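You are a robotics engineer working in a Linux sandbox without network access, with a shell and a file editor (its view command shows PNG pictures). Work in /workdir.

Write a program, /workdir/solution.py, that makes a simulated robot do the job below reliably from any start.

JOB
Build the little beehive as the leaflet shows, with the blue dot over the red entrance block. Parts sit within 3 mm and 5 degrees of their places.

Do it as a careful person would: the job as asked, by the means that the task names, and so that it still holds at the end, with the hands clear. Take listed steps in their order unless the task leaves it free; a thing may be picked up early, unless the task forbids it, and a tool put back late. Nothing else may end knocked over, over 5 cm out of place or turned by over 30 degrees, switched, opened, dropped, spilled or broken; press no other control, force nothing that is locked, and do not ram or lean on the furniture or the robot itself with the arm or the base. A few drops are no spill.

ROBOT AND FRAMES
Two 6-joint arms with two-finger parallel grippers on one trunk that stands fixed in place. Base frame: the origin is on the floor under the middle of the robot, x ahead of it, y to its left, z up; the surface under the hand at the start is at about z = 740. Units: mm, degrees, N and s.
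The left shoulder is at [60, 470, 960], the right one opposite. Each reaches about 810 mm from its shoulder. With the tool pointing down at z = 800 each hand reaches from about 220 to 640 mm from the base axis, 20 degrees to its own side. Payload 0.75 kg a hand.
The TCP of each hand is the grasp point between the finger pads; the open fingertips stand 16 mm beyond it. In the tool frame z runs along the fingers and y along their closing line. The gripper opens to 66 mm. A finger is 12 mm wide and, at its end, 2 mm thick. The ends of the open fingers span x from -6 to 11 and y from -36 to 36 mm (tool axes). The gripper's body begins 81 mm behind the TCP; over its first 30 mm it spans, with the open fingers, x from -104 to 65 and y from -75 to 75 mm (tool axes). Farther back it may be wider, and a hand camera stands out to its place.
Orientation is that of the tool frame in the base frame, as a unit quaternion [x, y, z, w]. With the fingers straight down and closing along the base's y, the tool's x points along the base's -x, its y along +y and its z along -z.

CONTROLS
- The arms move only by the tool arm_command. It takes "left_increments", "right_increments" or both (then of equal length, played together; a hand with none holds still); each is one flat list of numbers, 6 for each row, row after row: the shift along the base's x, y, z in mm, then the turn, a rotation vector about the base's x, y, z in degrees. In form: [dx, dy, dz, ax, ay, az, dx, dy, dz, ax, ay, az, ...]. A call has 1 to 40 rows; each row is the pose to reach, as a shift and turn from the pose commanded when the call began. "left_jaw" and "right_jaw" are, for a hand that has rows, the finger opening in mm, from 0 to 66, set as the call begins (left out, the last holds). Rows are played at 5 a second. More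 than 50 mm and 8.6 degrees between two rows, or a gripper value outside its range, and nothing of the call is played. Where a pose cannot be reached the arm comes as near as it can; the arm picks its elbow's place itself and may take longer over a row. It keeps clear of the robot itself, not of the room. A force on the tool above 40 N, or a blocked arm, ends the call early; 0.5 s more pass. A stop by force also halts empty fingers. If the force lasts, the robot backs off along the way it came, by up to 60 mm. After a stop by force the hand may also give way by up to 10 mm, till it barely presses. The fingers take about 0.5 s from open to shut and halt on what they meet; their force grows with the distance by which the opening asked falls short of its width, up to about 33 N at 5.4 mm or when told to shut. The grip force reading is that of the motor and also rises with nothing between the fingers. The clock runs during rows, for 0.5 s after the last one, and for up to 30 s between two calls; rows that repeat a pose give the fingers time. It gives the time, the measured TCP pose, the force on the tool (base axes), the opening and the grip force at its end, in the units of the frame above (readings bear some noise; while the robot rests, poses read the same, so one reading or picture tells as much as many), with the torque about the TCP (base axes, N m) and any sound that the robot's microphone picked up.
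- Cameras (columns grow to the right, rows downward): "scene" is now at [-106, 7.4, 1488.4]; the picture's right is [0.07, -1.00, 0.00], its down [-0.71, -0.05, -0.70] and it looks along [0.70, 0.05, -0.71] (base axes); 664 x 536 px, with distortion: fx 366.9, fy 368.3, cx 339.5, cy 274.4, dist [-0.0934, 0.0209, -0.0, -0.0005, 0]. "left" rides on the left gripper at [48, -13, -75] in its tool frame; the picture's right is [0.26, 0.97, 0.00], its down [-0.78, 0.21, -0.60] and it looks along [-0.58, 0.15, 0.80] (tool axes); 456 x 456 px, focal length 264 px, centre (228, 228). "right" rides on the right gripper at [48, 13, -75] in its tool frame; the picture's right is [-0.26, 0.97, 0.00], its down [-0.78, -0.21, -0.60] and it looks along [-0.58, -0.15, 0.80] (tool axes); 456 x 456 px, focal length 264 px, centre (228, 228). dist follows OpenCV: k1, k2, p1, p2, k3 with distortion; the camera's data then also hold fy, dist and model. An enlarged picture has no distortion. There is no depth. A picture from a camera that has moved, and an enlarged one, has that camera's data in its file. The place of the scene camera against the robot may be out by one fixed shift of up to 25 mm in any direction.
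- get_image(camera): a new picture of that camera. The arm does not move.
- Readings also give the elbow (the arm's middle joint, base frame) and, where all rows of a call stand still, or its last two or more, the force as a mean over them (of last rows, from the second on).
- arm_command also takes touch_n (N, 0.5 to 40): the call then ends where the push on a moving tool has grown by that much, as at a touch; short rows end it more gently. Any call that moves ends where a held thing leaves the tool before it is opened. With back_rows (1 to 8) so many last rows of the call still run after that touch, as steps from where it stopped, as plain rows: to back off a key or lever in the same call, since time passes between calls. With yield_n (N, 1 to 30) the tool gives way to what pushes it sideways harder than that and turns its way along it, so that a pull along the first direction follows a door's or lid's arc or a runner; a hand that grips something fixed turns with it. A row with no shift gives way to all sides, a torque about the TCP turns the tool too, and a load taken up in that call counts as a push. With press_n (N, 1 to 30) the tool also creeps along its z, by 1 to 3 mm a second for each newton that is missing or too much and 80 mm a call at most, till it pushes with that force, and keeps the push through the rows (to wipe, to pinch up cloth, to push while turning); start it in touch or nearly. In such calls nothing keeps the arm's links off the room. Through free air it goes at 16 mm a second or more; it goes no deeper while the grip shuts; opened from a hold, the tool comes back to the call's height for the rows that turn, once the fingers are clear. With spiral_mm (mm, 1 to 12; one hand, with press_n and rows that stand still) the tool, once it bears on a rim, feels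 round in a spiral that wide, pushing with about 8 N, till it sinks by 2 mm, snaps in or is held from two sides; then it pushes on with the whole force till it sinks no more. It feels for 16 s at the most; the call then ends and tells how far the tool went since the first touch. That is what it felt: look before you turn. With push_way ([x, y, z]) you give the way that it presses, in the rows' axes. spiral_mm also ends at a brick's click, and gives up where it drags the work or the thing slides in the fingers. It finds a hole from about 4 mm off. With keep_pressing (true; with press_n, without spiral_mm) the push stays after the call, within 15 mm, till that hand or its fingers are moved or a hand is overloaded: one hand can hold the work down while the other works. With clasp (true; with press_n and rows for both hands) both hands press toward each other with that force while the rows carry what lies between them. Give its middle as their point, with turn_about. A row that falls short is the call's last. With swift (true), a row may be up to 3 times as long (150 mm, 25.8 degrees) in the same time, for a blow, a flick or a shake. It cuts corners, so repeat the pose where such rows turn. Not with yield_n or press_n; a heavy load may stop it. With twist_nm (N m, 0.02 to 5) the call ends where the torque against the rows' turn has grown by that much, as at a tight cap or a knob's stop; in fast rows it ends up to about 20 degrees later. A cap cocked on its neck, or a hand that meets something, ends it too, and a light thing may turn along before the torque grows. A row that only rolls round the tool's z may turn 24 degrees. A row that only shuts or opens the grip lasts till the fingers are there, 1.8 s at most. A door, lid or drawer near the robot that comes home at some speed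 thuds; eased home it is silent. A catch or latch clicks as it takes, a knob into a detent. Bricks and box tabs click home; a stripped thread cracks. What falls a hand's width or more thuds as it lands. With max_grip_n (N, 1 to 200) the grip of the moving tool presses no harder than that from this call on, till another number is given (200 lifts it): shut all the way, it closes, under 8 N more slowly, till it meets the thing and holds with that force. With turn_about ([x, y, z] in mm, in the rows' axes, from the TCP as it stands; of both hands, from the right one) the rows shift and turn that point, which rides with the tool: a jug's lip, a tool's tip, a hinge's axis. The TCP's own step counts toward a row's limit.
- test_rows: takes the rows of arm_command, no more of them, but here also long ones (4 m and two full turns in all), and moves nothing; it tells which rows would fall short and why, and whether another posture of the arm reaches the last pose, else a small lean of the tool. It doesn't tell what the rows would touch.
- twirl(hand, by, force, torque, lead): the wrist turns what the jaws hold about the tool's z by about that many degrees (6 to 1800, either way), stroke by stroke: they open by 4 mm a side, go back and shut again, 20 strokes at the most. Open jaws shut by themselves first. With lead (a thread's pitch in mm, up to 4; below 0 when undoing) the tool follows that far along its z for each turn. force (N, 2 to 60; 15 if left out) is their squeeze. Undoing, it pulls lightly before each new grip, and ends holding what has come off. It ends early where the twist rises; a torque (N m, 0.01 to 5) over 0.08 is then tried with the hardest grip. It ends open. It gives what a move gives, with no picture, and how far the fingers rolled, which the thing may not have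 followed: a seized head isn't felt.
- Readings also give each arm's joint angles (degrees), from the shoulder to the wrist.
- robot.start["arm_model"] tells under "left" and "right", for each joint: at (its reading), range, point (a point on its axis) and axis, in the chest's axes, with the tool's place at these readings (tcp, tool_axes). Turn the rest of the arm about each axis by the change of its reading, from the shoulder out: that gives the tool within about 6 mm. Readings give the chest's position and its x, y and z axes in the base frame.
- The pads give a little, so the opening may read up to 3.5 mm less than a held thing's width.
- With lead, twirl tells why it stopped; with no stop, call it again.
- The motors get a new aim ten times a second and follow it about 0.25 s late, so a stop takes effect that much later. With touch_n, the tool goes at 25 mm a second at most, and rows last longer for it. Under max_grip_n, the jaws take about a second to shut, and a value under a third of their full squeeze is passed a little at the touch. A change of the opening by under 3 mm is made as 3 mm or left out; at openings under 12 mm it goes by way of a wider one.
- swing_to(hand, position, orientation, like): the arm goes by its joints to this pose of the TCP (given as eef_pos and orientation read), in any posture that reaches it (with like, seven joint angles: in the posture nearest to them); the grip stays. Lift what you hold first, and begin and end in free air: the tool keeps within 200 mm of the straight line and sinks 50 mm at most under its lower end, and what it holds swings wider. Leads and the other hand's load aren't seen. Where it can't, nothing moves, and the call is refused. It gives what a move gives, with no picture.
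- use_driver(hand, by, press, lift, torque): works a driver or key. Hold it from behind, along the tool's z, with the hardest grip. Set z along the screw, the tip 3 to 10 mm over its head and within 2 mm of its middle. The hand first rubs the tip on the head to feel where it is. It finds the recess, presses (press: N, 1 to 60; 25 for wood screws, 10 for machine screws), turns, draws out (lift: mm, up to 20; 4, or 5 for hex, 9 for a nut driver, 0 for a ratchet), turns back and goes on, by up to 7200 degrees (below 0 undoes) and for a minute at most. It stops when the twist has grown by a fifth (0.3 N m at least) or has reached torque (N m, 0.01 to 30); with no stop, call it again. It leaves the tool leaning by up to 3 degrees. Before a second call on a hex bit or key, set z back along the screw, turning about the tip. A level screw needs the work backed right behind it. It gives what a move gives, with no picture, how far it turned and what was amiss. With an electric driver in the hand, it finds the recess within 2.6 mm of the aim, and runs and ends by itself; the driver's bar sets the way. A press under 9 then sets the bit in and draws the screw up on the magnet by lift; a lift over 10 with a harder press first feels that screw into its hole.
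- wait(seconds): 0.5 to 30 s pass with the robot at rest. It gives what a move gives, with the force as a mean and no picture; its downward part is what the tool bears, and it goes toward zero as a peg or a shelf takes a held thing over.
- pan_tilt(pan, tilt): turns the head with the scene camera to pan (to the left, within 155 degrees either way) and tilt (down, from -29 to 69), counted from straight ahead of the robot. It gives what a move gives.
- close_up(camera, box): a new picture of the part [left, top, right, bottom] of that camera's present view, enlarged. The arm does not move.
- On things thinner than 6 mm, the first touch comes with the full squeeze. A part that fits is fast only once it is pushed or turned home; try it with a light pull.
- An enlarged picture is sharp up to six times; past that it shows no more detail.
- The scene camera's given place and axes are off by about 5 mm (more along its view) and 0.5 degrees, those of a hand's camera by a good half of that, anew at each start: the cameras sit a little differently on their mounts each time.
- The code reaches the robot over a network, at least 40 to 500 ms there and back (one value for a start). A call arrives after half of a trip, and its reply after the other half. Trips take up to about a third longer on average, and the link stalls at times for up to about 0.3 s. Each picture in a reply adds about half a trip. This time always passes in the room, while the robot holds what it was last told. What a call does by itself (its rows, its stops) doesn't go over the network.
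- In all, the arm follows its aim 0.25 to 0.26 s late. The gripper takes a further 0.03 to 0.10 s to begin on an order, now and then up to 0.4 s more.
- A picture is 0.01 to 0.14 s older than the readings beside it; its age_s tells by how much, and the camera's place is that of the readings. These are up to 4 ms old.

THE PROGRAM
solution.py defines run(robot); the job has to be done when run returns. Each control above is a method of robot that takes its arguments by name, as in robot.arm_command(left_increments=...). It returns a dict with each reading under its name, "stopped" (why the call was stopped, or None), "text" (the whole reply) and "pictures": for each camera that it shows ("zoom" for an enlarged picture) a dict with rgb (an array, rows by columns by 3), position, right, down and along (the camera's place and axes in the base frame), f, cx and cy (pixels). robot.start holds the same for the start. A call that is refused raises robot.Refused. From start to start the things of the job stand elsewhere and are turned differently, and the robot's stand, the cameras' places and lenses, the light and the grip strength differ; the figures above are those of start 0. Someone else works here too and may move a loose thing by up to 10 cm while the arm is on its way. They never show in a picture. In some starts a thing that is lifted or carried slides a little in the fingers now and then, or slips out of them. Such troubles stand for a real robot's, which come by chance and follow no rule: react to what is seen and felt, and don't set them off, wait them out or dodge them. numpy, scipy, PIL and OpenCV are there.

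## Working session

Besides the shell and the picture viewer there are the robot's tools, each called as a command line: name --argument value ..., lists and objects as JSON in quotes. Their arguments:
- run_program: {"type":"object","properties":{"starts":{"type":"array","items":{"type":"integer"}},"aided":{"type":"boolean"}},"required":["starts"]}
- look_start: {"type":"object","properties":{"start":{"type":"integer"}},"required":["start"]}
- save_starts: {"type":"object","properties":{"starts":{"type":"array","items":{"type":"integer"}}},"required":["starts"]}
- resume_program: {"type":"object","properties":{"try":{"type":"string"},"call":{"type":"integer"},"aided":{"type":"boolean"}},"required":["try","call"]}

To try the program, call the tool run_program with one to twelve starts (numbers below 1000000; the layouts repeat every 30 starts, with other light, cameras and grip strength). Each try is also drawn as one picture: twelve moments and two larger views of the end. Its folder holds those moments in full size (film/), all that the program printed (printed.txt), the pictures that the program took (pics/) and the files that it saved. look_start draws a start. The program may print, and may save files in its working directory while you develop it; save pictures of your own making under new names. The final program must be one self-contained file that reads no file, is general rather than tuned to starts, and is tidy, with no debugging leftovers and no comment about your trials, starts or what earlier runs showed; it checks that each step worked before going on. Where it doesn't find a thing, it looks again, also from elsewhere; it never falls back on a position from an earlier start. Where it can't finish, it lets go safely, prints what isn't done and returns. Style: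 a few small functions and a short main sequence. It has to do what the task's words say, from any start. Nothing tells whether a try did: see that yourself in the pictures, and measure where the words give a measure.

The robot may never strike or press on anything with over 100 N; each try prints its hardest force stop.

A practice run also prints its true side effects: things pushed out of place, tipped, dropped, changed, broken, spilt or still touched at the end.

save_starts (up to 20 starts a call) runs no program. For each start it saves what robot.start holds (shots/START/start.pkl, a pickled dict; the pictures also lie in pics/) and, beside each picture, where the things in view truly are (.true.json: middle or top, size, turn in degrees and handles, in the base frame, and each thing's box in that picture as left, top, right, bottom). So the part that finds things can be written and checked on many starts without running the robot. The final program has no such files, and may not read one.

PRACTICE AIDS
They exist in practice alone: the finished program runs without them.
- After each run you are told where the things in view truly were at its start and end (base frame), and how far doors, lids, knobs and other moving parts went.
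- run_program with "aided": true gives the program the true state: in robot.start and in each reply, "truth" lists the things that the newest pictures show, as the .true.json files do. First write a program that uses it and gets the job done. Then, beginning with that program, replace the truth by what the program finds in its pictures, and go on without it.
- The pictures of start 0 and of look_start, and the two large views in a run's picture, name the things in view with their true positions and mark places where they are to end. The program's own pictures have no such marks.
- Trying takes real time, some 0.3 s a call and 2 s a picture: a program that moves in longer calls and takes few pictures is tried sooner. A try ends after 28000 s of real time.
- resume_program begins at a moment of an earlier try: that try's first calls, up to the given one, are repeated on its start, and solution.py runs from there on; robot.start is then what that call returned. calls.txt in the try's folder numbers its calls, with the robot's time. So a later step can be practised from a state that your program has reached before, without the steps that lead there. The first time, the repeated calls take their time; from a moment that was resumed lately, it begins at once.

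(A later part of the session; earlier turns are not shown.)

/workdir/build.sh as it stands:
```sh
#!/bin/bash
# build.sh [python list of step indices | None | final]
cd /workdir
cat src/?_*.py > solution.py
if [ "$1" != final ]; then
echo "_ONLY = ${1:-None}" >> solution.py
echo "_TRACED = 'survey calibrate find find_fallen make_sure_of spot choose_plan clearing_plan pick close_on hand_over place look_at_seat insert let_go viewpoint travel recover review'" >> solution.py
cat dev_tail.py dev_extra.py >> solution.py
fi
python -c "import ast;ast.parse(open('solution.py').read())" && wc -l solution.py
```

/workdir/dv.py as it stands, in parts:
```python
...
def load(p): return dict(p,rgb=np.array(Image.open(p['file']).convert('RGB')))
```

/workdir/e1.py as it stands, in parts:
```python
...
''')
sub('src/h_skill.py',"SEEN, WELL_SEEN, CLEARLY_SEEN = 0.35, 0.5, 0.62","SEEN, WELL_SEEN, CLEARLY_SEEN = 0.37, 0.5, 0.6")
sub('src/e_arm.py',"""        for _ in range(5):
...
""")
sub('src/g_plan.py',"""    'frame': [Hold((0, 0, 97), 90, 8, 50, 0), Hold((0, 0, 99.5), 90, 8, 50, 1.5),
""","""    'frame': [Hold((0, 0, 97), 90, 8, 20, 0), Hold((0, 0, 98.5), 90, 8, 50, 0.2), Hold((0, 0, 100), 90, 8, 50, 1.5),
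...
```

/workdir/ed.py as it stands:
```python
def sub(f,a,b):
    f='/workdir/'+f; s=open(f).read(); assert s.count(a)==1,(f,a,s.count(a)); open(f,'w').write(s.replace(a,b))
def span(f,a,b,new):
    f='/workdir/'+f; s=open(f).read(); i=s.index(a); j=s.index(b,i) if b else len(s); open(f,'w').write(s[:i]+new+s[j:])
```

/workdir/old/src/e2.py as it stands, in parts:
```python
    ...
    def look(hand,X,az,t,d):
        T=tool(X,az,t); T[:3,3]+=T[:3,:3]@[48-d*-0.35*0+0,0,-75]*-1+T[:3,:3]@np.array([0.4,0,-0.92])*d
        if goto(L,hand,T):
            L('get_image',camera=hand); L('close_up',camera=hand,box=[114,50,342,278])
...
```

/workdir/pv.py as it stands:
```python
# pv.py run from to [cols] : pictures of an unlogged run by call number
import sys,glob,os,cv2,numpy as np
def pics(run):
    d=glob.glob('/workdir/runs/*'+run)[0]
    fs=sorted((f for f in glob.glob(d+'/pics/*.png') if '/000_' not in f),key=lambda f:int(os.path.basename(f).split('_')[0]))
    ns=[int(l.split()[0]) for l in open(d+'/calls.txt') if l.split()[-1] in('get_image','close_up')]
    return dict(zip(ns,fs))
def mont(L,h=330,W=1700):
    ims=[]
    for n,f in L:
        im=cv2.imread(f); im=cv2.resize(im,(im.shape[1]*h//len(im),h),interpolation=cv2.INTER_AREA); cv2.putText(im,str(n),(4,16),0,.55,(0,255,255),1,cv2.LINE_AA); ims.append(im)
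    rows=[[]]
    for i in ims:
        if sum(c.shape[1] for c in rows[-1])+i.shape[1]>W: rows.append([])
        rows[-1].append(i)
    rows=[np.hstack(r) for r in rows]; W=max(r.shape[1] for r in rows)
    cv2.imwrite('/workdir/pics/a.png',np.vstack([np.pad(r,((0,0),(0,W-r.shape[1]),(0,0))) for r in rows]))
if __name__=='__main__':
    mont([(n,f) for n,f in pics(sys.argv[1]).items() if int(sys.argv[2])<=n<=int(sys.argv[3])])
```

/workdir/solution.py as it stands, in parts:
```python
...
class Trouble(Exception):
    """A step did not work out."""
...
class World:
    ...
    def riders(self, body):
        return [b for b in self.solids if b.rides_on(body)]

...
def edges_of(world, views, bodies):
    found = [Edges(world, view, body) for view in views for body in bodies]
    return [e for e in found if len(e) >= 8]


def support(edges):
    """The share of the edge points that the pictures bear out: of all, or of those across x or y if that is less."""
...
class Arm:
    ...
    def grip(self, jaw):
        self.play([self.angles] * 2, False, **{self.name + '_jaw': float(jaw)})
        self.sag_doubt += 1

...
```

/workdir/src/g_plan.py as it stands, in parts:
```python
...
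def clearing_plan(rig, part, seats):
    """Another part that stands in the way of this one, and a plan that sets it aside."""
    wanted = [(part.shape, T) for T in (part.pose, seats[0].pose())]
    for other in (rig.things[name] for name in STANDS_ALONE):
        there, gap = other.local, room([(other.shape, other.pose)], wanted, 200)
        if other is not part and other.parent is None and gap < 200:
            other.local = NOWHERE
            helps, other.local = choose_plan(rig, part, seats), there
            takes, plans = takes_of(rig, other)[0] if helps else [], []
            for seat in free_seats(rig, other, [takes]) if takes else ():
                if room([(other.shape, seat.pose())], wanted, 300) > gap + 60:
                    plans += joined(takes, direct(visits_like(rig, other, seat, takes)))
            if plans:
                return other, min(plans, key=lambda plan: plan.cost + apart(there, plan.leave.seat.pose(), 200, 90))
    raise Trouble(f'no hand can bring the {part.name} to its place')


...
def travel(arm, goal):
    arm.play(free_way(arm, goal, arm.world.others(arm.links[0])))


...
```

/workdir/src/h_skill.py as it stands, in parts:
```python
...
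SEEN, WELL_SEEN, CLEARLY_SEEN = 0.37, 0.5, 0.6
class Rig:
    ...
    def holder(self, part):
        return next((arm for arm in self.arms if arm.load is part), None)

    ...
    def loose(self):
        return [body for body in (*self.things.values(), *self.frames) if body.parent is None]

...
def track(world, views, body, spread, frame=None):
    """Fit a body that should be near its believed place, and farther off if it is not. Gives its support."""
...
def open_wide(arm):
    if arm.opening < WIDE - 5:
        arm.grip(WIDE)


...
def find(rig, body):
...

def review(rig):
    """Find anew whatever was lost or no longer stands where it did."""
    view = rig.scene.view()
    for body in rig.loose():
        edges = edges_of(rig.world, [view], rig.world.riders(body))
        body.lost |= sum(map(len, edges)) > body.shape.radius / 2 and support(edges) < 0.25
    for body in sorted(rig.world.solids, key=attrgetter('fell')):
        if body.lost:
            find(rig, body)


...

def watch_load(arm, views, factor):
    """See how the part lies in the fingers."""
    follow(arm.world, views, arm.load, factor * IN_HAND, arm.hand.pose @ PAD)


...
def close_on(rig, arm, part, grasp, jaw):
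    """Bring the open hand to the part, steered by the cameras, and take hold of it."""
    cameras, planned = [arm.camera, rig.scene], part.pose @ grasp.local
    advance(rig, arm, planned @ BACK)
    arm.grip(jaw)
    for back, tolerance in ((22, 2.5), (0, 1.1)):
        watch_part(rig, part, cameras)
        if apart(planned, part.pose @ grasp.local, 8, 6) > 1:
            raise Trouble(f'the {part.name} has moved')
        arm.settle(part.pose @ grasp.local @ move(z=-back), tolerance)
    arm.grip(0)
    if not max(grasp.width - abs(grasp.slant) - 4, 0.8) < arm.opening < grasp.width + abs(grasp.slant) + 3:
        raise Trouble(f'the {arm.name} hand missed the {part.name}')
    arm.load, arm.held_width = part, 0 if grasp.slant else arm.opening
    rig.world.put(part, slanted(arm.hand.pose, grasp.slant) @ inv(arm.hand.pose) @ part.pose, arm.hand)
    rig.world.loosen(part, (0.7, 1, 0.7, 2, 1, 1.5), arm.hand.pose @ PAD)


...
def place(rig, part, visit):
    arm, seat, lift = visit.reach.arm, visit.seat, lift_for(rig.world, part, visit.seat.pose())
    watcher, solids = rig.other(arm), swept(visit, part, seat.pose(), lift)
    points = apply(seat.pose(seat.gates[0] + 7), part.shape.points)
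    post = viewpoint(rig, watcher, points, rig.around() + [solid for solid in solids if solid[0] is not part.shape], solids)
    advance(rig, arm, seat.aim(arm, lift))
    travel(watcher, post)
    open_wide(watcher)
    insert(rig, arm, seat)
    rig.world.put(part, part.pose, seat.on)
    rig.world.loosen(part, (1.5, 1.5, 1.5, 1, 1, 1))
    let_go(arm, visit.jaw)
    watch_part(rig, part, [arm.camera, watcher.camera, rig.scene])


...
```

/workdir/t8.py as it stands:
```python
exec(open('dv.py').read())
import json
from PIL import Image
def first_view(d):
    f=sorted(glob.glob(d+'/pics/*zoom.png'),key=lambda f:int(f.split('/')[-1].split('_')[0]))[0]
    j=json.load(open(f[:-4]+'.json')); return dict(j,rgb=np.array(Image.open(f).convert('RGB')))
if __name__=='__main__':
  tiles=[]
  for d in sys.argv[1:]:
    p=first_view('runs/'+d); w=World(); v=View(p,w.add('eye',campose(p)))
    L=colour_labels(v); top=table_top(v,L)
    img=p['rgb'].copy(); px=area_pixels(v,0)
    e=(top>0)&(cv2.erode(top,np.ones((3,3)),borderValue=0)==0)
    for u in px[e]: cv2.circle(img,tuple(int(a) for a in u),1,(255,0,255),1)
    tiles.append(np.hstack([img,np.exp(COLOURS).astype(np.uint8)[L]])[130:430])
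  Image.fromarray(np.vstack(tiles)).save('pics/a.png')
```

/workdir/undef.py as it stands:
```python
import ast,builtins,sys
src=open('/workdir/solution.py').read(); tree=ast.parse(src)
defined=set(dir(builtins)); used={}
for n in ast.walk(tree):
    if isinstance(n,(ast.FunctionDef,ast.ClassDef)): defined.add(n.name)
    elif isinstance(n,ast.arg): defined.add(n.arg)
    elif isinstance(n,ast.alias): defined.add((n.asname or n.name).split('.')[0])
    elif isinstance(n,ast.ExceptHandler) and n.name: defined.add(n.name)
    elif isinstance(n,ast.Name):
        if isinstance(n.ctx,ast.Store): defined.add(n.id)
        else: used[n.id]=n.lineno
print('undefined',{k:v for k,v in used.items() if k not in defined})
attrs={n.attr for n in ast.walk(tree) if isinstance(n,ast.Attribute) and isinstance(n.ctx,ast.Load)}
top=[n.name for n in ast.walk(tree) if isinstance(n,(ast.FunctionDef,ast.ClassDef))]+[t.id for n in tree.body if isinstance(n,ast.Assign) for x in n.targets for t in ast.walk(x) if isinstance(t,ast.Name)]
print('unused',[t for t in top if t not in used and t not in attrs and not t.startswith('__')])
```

```bash
cd /workdir; (nohup python t10.py 0 > o1.txt 2>&1 &); (nohup python t10.py 1 > o2.txt 2>&1 &); sleep 5; cat dev_tail.py | cut -c1-190 | sed -n 1,150p
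```

```text
# ================================================================ development only
import zlib as _zlib, time as _time, pickle as _pickle, traceback as _tb, os as _os, functools as _ft
np.set_printoptions(precision=1, suppress=True, linewidth=200)
_S = dict(depth=0, n=0, truth=[], rig=None, t=0, pic=0, log=None, shots=0)
def _log(*a):
    if _S['log'] is None: _S['log'] = open(_DIR + 'log.txt', 'w', buffering=1)
    print(f"{_S['n']:4d} {_S['t']:5.0f} " + ' ' * _S['depth'] + ' '.join(str(x) for x in a), file=_S['log'])
_DIR = ''
_print = print
def print(*a, **k):
    if 'file' not in k and str(a[0]).startswith('Setback'): return _log('SETBACK', *a)
    _print(*a, **k)
class _Robot:
    def __init__(s, r):
        s.r, s.start, s.Refused, s.rec = r, r.start, r.Refused, []
        s.rec.append(('start', {}, r.start))
    def __getattr__(s, name):
        def call(**kw):
            try: reply = getattr(s.r, name)(**kw)
            except s.Refused as e:
                _log('REFUSED', name, e); s.rec.append((name, kw, str(e))); raise
            _S['n'] += 1; _S['t'] = reply.get('time', _S['t'])
            if reply.get('truth') and reply.get('pictures'): _S['truth'] = reply['truth']
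            keep = {k: v for k, v in reply.items() if k not in ('pictures', 'text')}
            if reply.get('pictures'):
                keep['pictures'] = {k: dict(p, rgb=None, sum=int(p['rgb'].sum())) for k, p in reply['pictures'].items()}
                for p in reply['pictures'].values(): p['n'] = _S['n']
            s.rec.append((name, kw, keep))
            if name == 'arm_command':
                for h in ('left', 'right'):
                    if h + '_increments' in kw:
                        r = np.reshape(kw[h + '_increments'], (-1, 6))
                        extra = {k: v for k, v in kw.items() if 'increments' not in k}
                        _log('.', h[0], len(r), r[-1], extra or '', 'at', reply[h + '_eef_pos'], 'F', reply[h + '_contact_force'], 'op', reply[h + '_opening'], reply[h + '_finger_force'],
                             reply['stopped'] or '', *[f'{k}={v}' for k, v in reply.items() if 'sound' in k or 'heard' in k])
            elif name != 'close_up': _log('.', name, reply.get('stopped') or '')
            new = set(reply) - _S.setdefault('keys', set(s.start) | {'truth'})
            new = {k for k in new if 'times' not in k and 'allow' not in k and 'mean' not in k}
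            if new: _S['keys'] |= new; _log('NEWKEYS', {k: reply[k] for k in new})
            return reply
        return call
def _p(T):
    return f"{T[:3,3]} {Rotation.from_matrix(T[:3,:3]).as_euler('xyz',degrees=True)}"
def _name(x):
    if isinstance(x, (Body, Arm, Camera)): return x.name
    if isinstance(x, (int, float, np.floating)): return f'{x:.2f}'
    if isinstance(x, str): return x
    if isinstance(x, list) and x and isinstance(x[0], Body): return x[0].name
    if isinstance(x, Grasp): return f'G({x.width:.1f},S{x.slant},{apply(x.local@PAD,(0,0,0))},tilt {np.degrees(np.arcsin(x.local[2,0])):.0f},side {np.degrees(np.arcsin(x.local[2,1])):.0f})'
    if isinstance(x, Visit): return f'V({x.reach.arm.name} {x.cost:.1f} {_name(x.grasp)})'
    if isinstance(x, Plan): return f'P({x.cost:.1f} {_name(x.take)} {" ".join(_p(m) + _name(v) for m, v in x.passes) or _name(x.leave)} {_p(x.leave.seat.pose())})'
    return ''
def _trace(fn):
    @_ft.wraps(fn)
    def w(*a, **k):
        _log('>', fn.__name__, *filter(None, map(_name, a))); _S['depth'] += 1; t = _time.process_time()
        try: r = fn(*a, **k)
        except Exception as e:
            _log('!', fn.__name__, repr(e)); raise
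        finally: _S['depth'] -= 1
        if _name(r) or _time.process_time() - t > 5: _log('<', fn.__name__, _name(r), f'cpu {_time.process_time()-t:.1f}')
        return r
    return w
_View_init = View.__init__
def _vi(s, picture, camera):
    _View_init(s, picture, camera); s.n = picture.get('n', 0)
View.__init__ = _vi
def _shot(world, views, bodies, tag):
    if not views: return
    _S.setdefault('snaps', []).append(dict(n=_S['n'], views=[(v.n, v.camera.pose) for v in views], solids=[(b.name, b.pose) for b in world.solids]))
def _true(body):
    c = [t for t in (_S['truth']['things'] if isinstance(_S['truth'], dict) else _S['truth']) if t['name'].endswith(body.name)]
    if not c: return ''
    t = min(c, key=lambda t: norm(np.array(t['centre']) - body.middle))
    return f"TRUE d={np.array(t['centre'])-body.middle} yaw {t['yaw']} tilt {t['tilt']} z {t['foot_top_z']}"
def _event(world, views, body, fn, args):
    B = list({id(x): x for x in world.unsure + world.solids}.values()); ix = {id(x): k for k, x in enumerate(B)}
    ev = dict(n=_S['n'], fn=fn, body=ix[id(body)], views=[(v.n, ix[id(v.camera)]) for v in views], args=args[:2], truth=_S['truth'], table=world.table if fn == 'locate_fallen' else None,
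              bodies=[(x.name, x.local, ix.get(id(x.parent)), x.slot) for x in B], cov=_zlib.compress(np.triu(world.covariance).tobytes(), 1))
    _S.setdefault('events', []).append(ev); return ev
def _seen(fn):
    def w(world, views, body, *a, **k):
        before = body.pose; ev = _event(world, views, body, fn.__name__, a); r = fn(world, views, body, *a, **k); ev['result'] = r
        views = views if isinstance(views, list) else [views]
        _log('=', fn.__name__, body.name, f'{r:.2f}', [round(float(support(edges_of(world, [v], world.riders(body)))), 2) for v in views], _p(body.pose), 'd', twist(inv(before) @ body.pose),
        _shot(world, views, [b for b in world.solids if b.shape.materials[0] != ROBOT or 'finger' in b.name], fn.__name__)
        return r
    return w
for _n in _TRACED.split():
    if _n in globals(): globals()[_n] = _trace(globals()[_n])
track, best_fit, locate_fallen = _seen(track), _seen(best_fit), _seen(locate_fallen)
_fit = fit
def fit(world, views, bodies):
    import sys
    r = _fit(world, views, bodies)
    if sys._getframe(1).f_code.co_name not in ('track', 'fits_from'):
        _log('= fit', len(bodies), f'{r:.2f}'); _shot(world, views, [b for b in world.solids if b.shape.materials[0] != ROBOT or 'finger' in b.name], 'fit')
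    return r
_settle = Arm.settle
def _st(s, T, *a, **k):
    _settle(s, T, *a, **k); _log('settled', twist(inv(T) @ s.hand.pose).round(2).tolist(), 'q', s.angles)
Arm.settle = _st
_play = Arm.play
def _pl(s, path, free=True, **k):
    r = dict(n=_S['n'], arm=s.name, start=s.angles, cmd0=s.command, goal=path[-1], before=path[max(0, len(path) - 4)], rows=len(path), sag=s.sag, fric=s.friction, free=free, opts=k, load=s.l
    _play(s, path, free, **k); _S.setdefault('plays', []).append(dict(r, cmd=s.command, end=s.angles))
Arm.play = _pl
_centre = centre
def centre(arm, seat):
    a, n = seat.miss(arm.load), _S['n']; _centre(arm, seat)
    if _S['n'] > n: _log('CENTRE', arm.load.name, (_S['n'] - n) // 2, a, seat.miss(arm.load))
_sink = sink
def sink(arm, seat, offset):
    a = twist(inv(seat.pose()) @ arm.load.pose); r = _sink(arm, seat, offset)
    _log('SINK', arm.load.name, bool(r), offset, 'from', a, 'to', twist(inv(seat.pose()) @ arm.load.pose)); return r
_carry = carry
def carry(rig, part, plan):
    if isinstance(plan, Drag):
        _log('DRAG', part.name, plan.arm.name, _p(part.pose), 'to', _p(plan.goal @ inv(plan.start) @ part.pose)); return _carry(rig, part, plan)
    _carry(rig, part, plan); m = move(*part.shape.middle); t = twist(inv(plan.leave.seat.pose() @ m) @ part.pose @ m)
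    _log('SEATED', part.name, bool(max(norm(t[:3]) / 2.3, norm(t[3:]) / 3.5) < 1) if plan.leave.seat.on else 'aside', t, _true(part))
_Rig_init = Rig.__init__
def _ri(s, robot):
    _S['rig'] = s; _Rig_init(s, robot)
Rig.__init__ = _ri
_steps = leaflet_steps
def leaflet_steps(rig):
    return [s for k, s in enumerate(_steps(rig)) if _ONLY is None or k in _ONLY]
_run = run
def run(robot):
    r = _Robot(robot); t = _time.process_time()
    try: _run(r)
    except Exception:
        _log(_tb.format_exc()); print(_tb.format_exc()[-400:])
    finally:
        rig = _S['rig']
        if rig and hasattr(rig, 'frames'):
            for arm in rig.arms: _log(arm.name, 'errors', Reach(arm).errors, 'base', twist(inv(arm.nominal) @ arm.base.local), 'sag', arm.sag.round(2).tolist(), 'fric', arm.friction.round(2)
            for b in (*rig.things.values(), *rig.frames): _log('END', b.name, _p(b.pose), 'rel', _p(inv(rig.things['floor'].pose) @ b.pose))
        _pickle.dump(_S.get('plays', []), open(_DIR + 'plays.pkl', 'wb'))
        _pickle.dump(_S.get('events', []), open(_DIR + 'events.pkl', 'wb'))
        _pickle.dump(r.rec, open(_DIR + 'rec.pkl', 'wb'))
        _pickle.dump(list({s['n']: s for s in _S.get('snaps', [])}.values()), open(_DIR + 'snaps.pkl', 'wb'))
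        print('calls', _S['n'], 'time', _S['t'], 'cpu', round(_time.process_time() - t))
```

View /workdir/runs/028_start183/film.png

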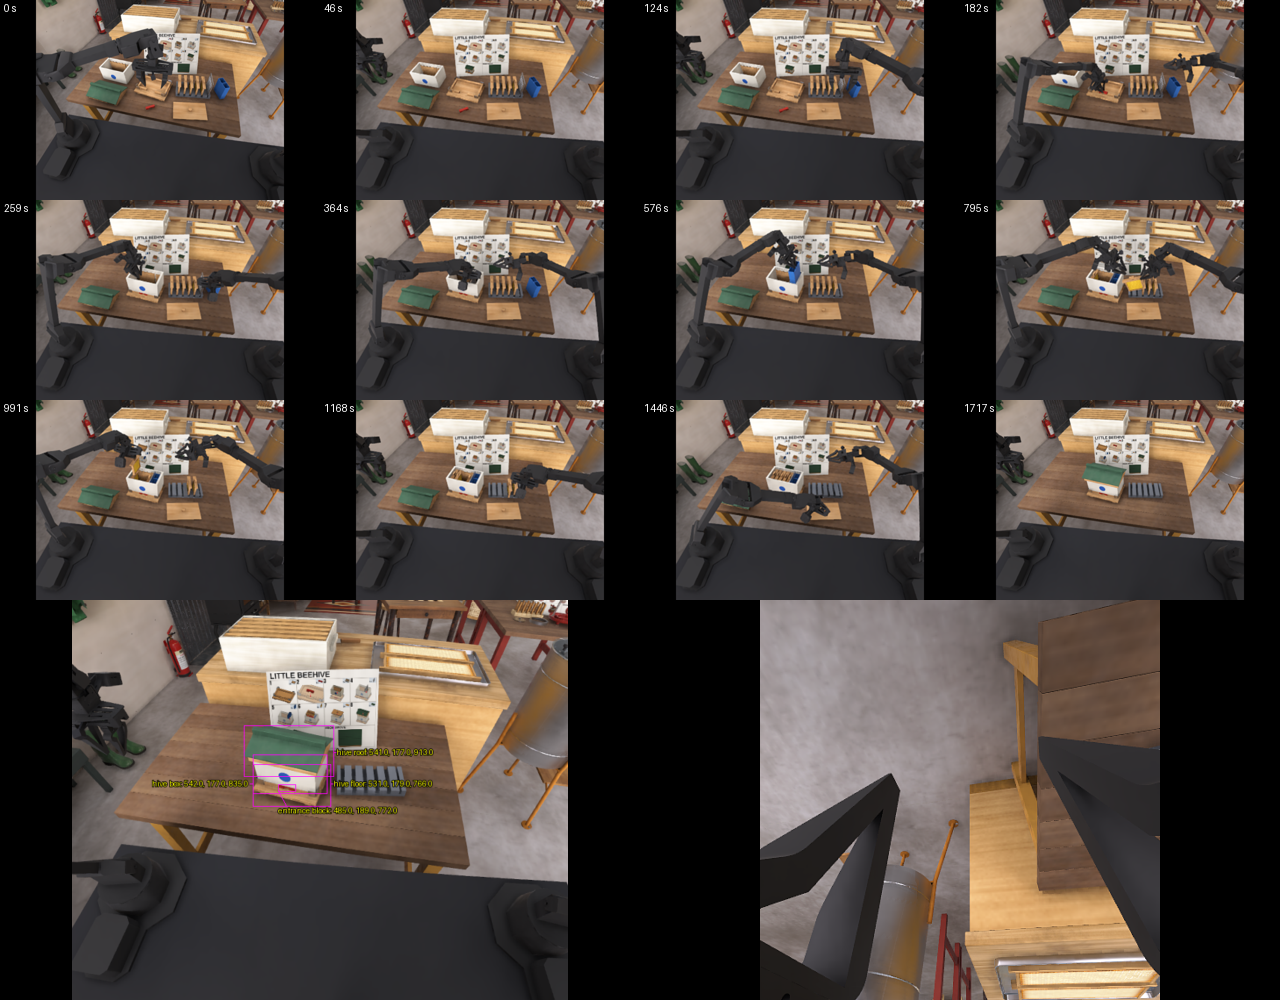

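```bash
cd /workdir; python - <<'E'
from ed import *
span('src/h_skill.py','def review(rig):','def watch_load(','''def out_of_place(rig, *known):
    """The bodies, other than these, that the scene camera no longer shows where they stood."""
    view = rig.scene.view()
    for body in rig.loose():
        edges = edges_of(rig.world, [view], rig.world.riders(body))
        if body not in known and sum(map(len, edges)) > body.shape.radius / 2 and support(edges) < 0.25:
            yield body


def review(rig):
    """Find anew whatever was lost or no longer stands where it did."""
    for body in out_of_place(rig):
        body.lost = True
    for body in sorted(rig.world.solids, key=attrgetter('fell')):
        if body.lost:
            find(rig, body)


def lose(body):
    body.lost = True
    raise Trouble(f'the {body.name} is not where it was')


def check_surroundings(rig, part):
    """Make sure that nothing else was moved while the arm was on its way."""
    for body in () if rig.setbacks else out_of_place(rig, part):
        lose(body)


def follow(world, views, body, spread, frame=None):
    if track(world, views, body, spread, frame) < SEEN:
        lose(body)


''')
sub('src/h_skill.py','''    arm.grip(jaw)
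    for back, tolerance''','''    arm.grip(jaw)
    if not rig.holder(part):
        check_surroundings(rig, part)
    for back, tolerance''')
sub('src/h_skill.py','''    travel(watcher, post)
    open_wide(watcher)
''','''    travel(watcher, post)
    open_wide(watcher)
    if not seat.on:
        check_surroundings(rig, part)
''')
sub('src/g_plan.py','''    """Another part that stands in the way of this one, and a plan that sets it aside."""''','''    """Another part that stands in the way of this one, and a plan that sets it aside. Failing that, it needs a new look."""''')
sub('src/g_plan.py','''    raise Trouble(f'no hand can bring''','''    part.lost = part.parent is None
    raise Trouble(f'no hand can bring''')
E
./build.sh final; python undef.py; awk 'length>130' solution.py; cp old/final_c.py solution.py
for f in runs/0{16,17,20,21}*/log.txt; do awk -v f=$f '/SETBACK/{s=1} /> review/{r=1;next} /> find /{ if(r&&!s) print f,$0 } /choose_plan/{s=0;r=0}' $f; done | head -20; sleep 500; cat o1.txt o2.txt | awk 'NF>2'; cat o1.txt o2.txt | wc -l
```

```text
1939 solution.py
undefined {}
unused ['run']
59 48 block 0.50 5/17
20
```

```bash
cd /workdir; cat > inner.py <<'E'
# inner.py RUN : for each start, the last enlarged picture of the open hive (before the board goes on)
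import sys,glob,json,cv2,numpy as np
from pv import pics,mont
L=[]
for d in sorted(glob.glob(f'/workdir/runs/{sys.argv[1]}_start*')):
    P=pics(d.split('/')[-1]); best=None
    for n,f in sorted(P.items())[::-1]:
        j=json.load(open(f[:-4]+'.json')); im=cv2.imread(f).astype(int)
        if im.shape[1]==664 and j['f']>700:
            b,g,r=im.transpose(2,0,1); blue=((b>1.5*r)&(b>80)).mean(); comb=((r>2.3*b)&(g>1.8*b)&(r>90)).mean()
            if blue>.03 and comb>.002: best=f; break
    if best: L.append((d.split('start')[1]+':'+str(n),best))
mont(L,300,1500)
E
python inner.py 028; sleep 400; cat o1.txt o2.txt | awk 'NF>2'; cat o1.txt o2.txt | wc -l
```

```text
59 48 block 0.50 5/17
135 61 block 0.34 0/0
36
```

View /workdir/pics/a.png

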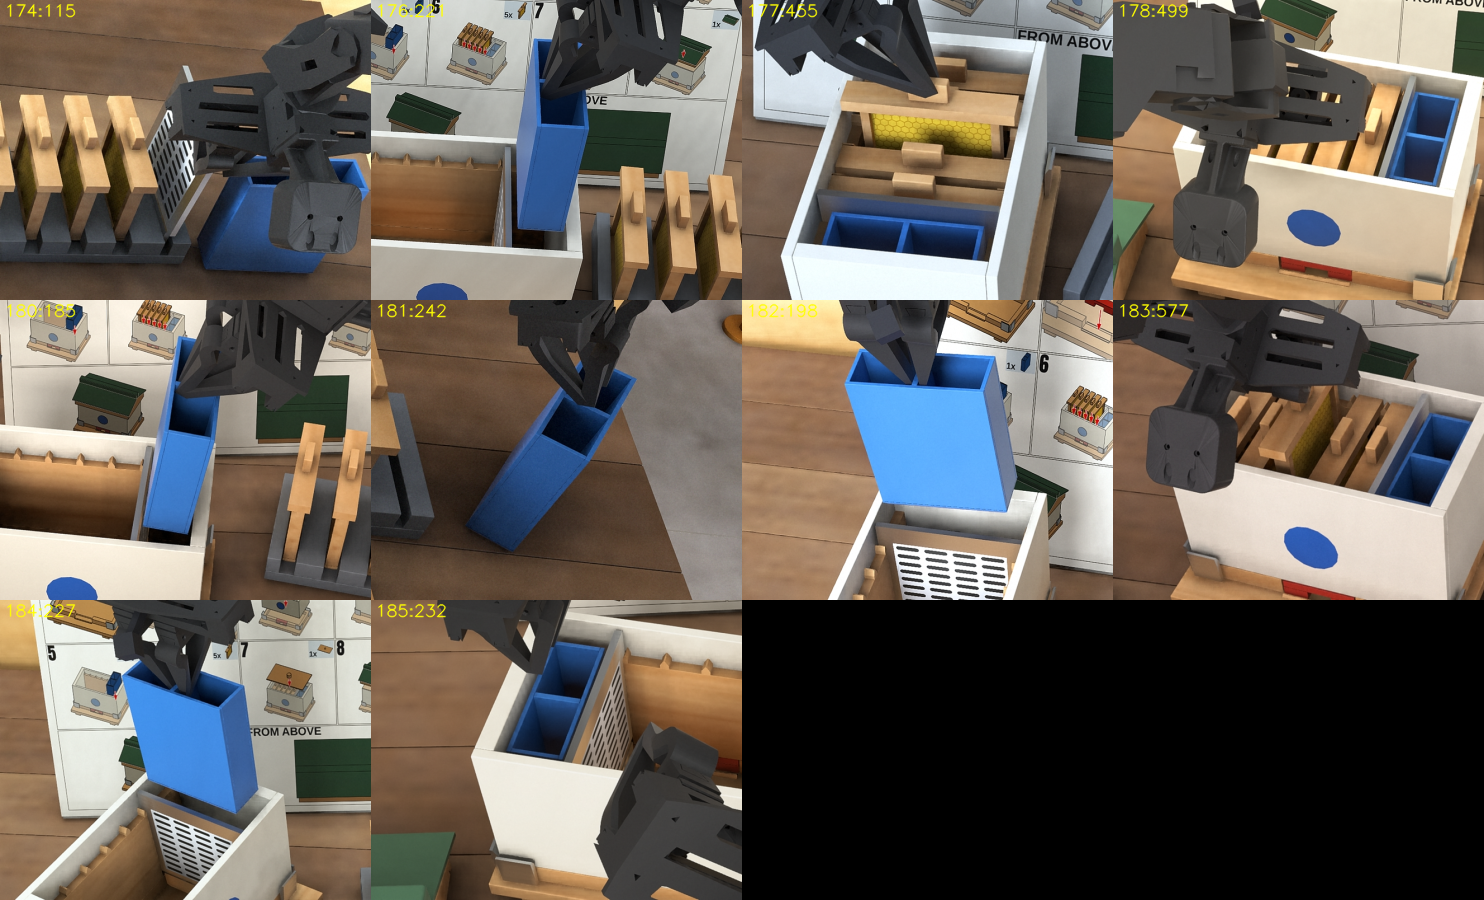

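```bash
cd /workdir; cat > inner.py <<'E'
# inner.py RUN : for each start, the watching hand's picture after the last frame has been let go
import sys,glob,json,cv2,numpy as np
from pv import pics,mont
L=[]
for d in sorted(glob.glob(f'/workdir/runs/{sys.argv[1]}_start*')):
    P=pics(d.split('/')[-1]); J={n:json.load(open(f[:-4]+'.json')) for n,f in P.items()}
    whole=lambda n: n in J and J[n]['position'][2]>1400 and J[n]['f']<400
    ends=[n for n in P if whole(n) and all(n-k in P for k in (1,2,3))]      # watch_part (3 pictures) + review
    def blue(n):
        b,g,r=cv2.imread(P[n]).astype(int).transpose(2,0,1); m=np.uint8((b>1.4*r)&(b>50))
        st=cv2.connectedComponentsWithStats(m)[2][1:]; lab=cv2.connectedComponents(m)[1]
        return any(s[4]>500 and b[cv2.erode(np.uint8(lab==k+1),np.ones((7,7)))>0].std()>14 for k,s in enumerate(st))
    n=next((n for n in ends[::-1][2:] if blue(n-1) or blue(n-2)),None)
    if n: L+=[(d.split('start')[1]+':'+str(n-2),P[n-2])]
mont(L,380,1560)
E
python inner.py 028 2>/dev/null; sleep 540; cat o1.txt o2.txt | awk 'NF>2'; cat o1.txt o2.txt | wc -l
```

```text
59 48 block 0.50 5/17
135 61 block 0.34 0/0
179 57 block 0.47 6/11
56
```

View /workdir/pics/a.png

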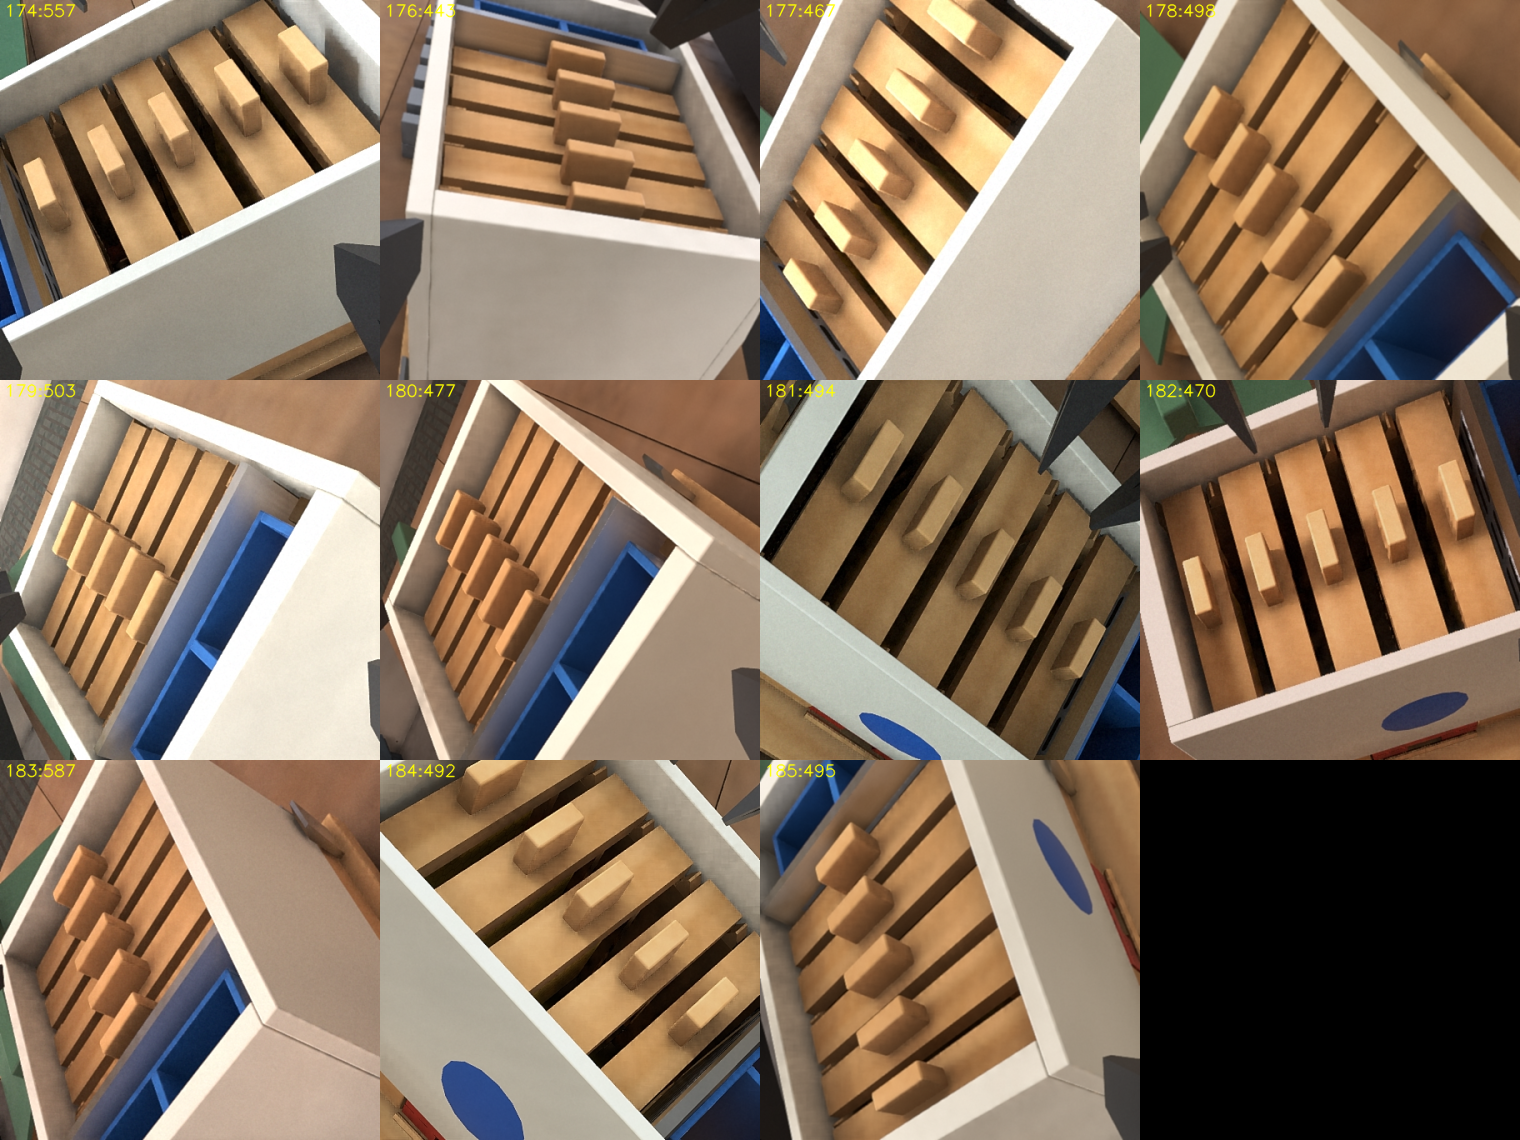

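```bash
cd /workdir; for i in $(seq 56); do pgrep -f t10.py >/dev/null || break; sleep 10; done; cat o1.txt o2.txt | awk 'NF>2'; cat o1.txt o2.txt | wc -l
```

```text
59 48 block 0.50 5/17
135 61 block 0.34 0/0
179 57 block 0.47 6/11
67
```

```bash
cd /workdir; for i in $(seq 56); do pgrep -f "python.* t10.py" >/dev/null || break; sleep 10; done; cat o1.txt o2.txt | awk 'NF>2'; cat o1.txt o2.txt | wc -l; ./build.sh None
```

```text
59 48 block 0.50 5/17
135 61 block 0.34 0/0
179 57 block 0.47 6/11
67
2087 solution.py
```

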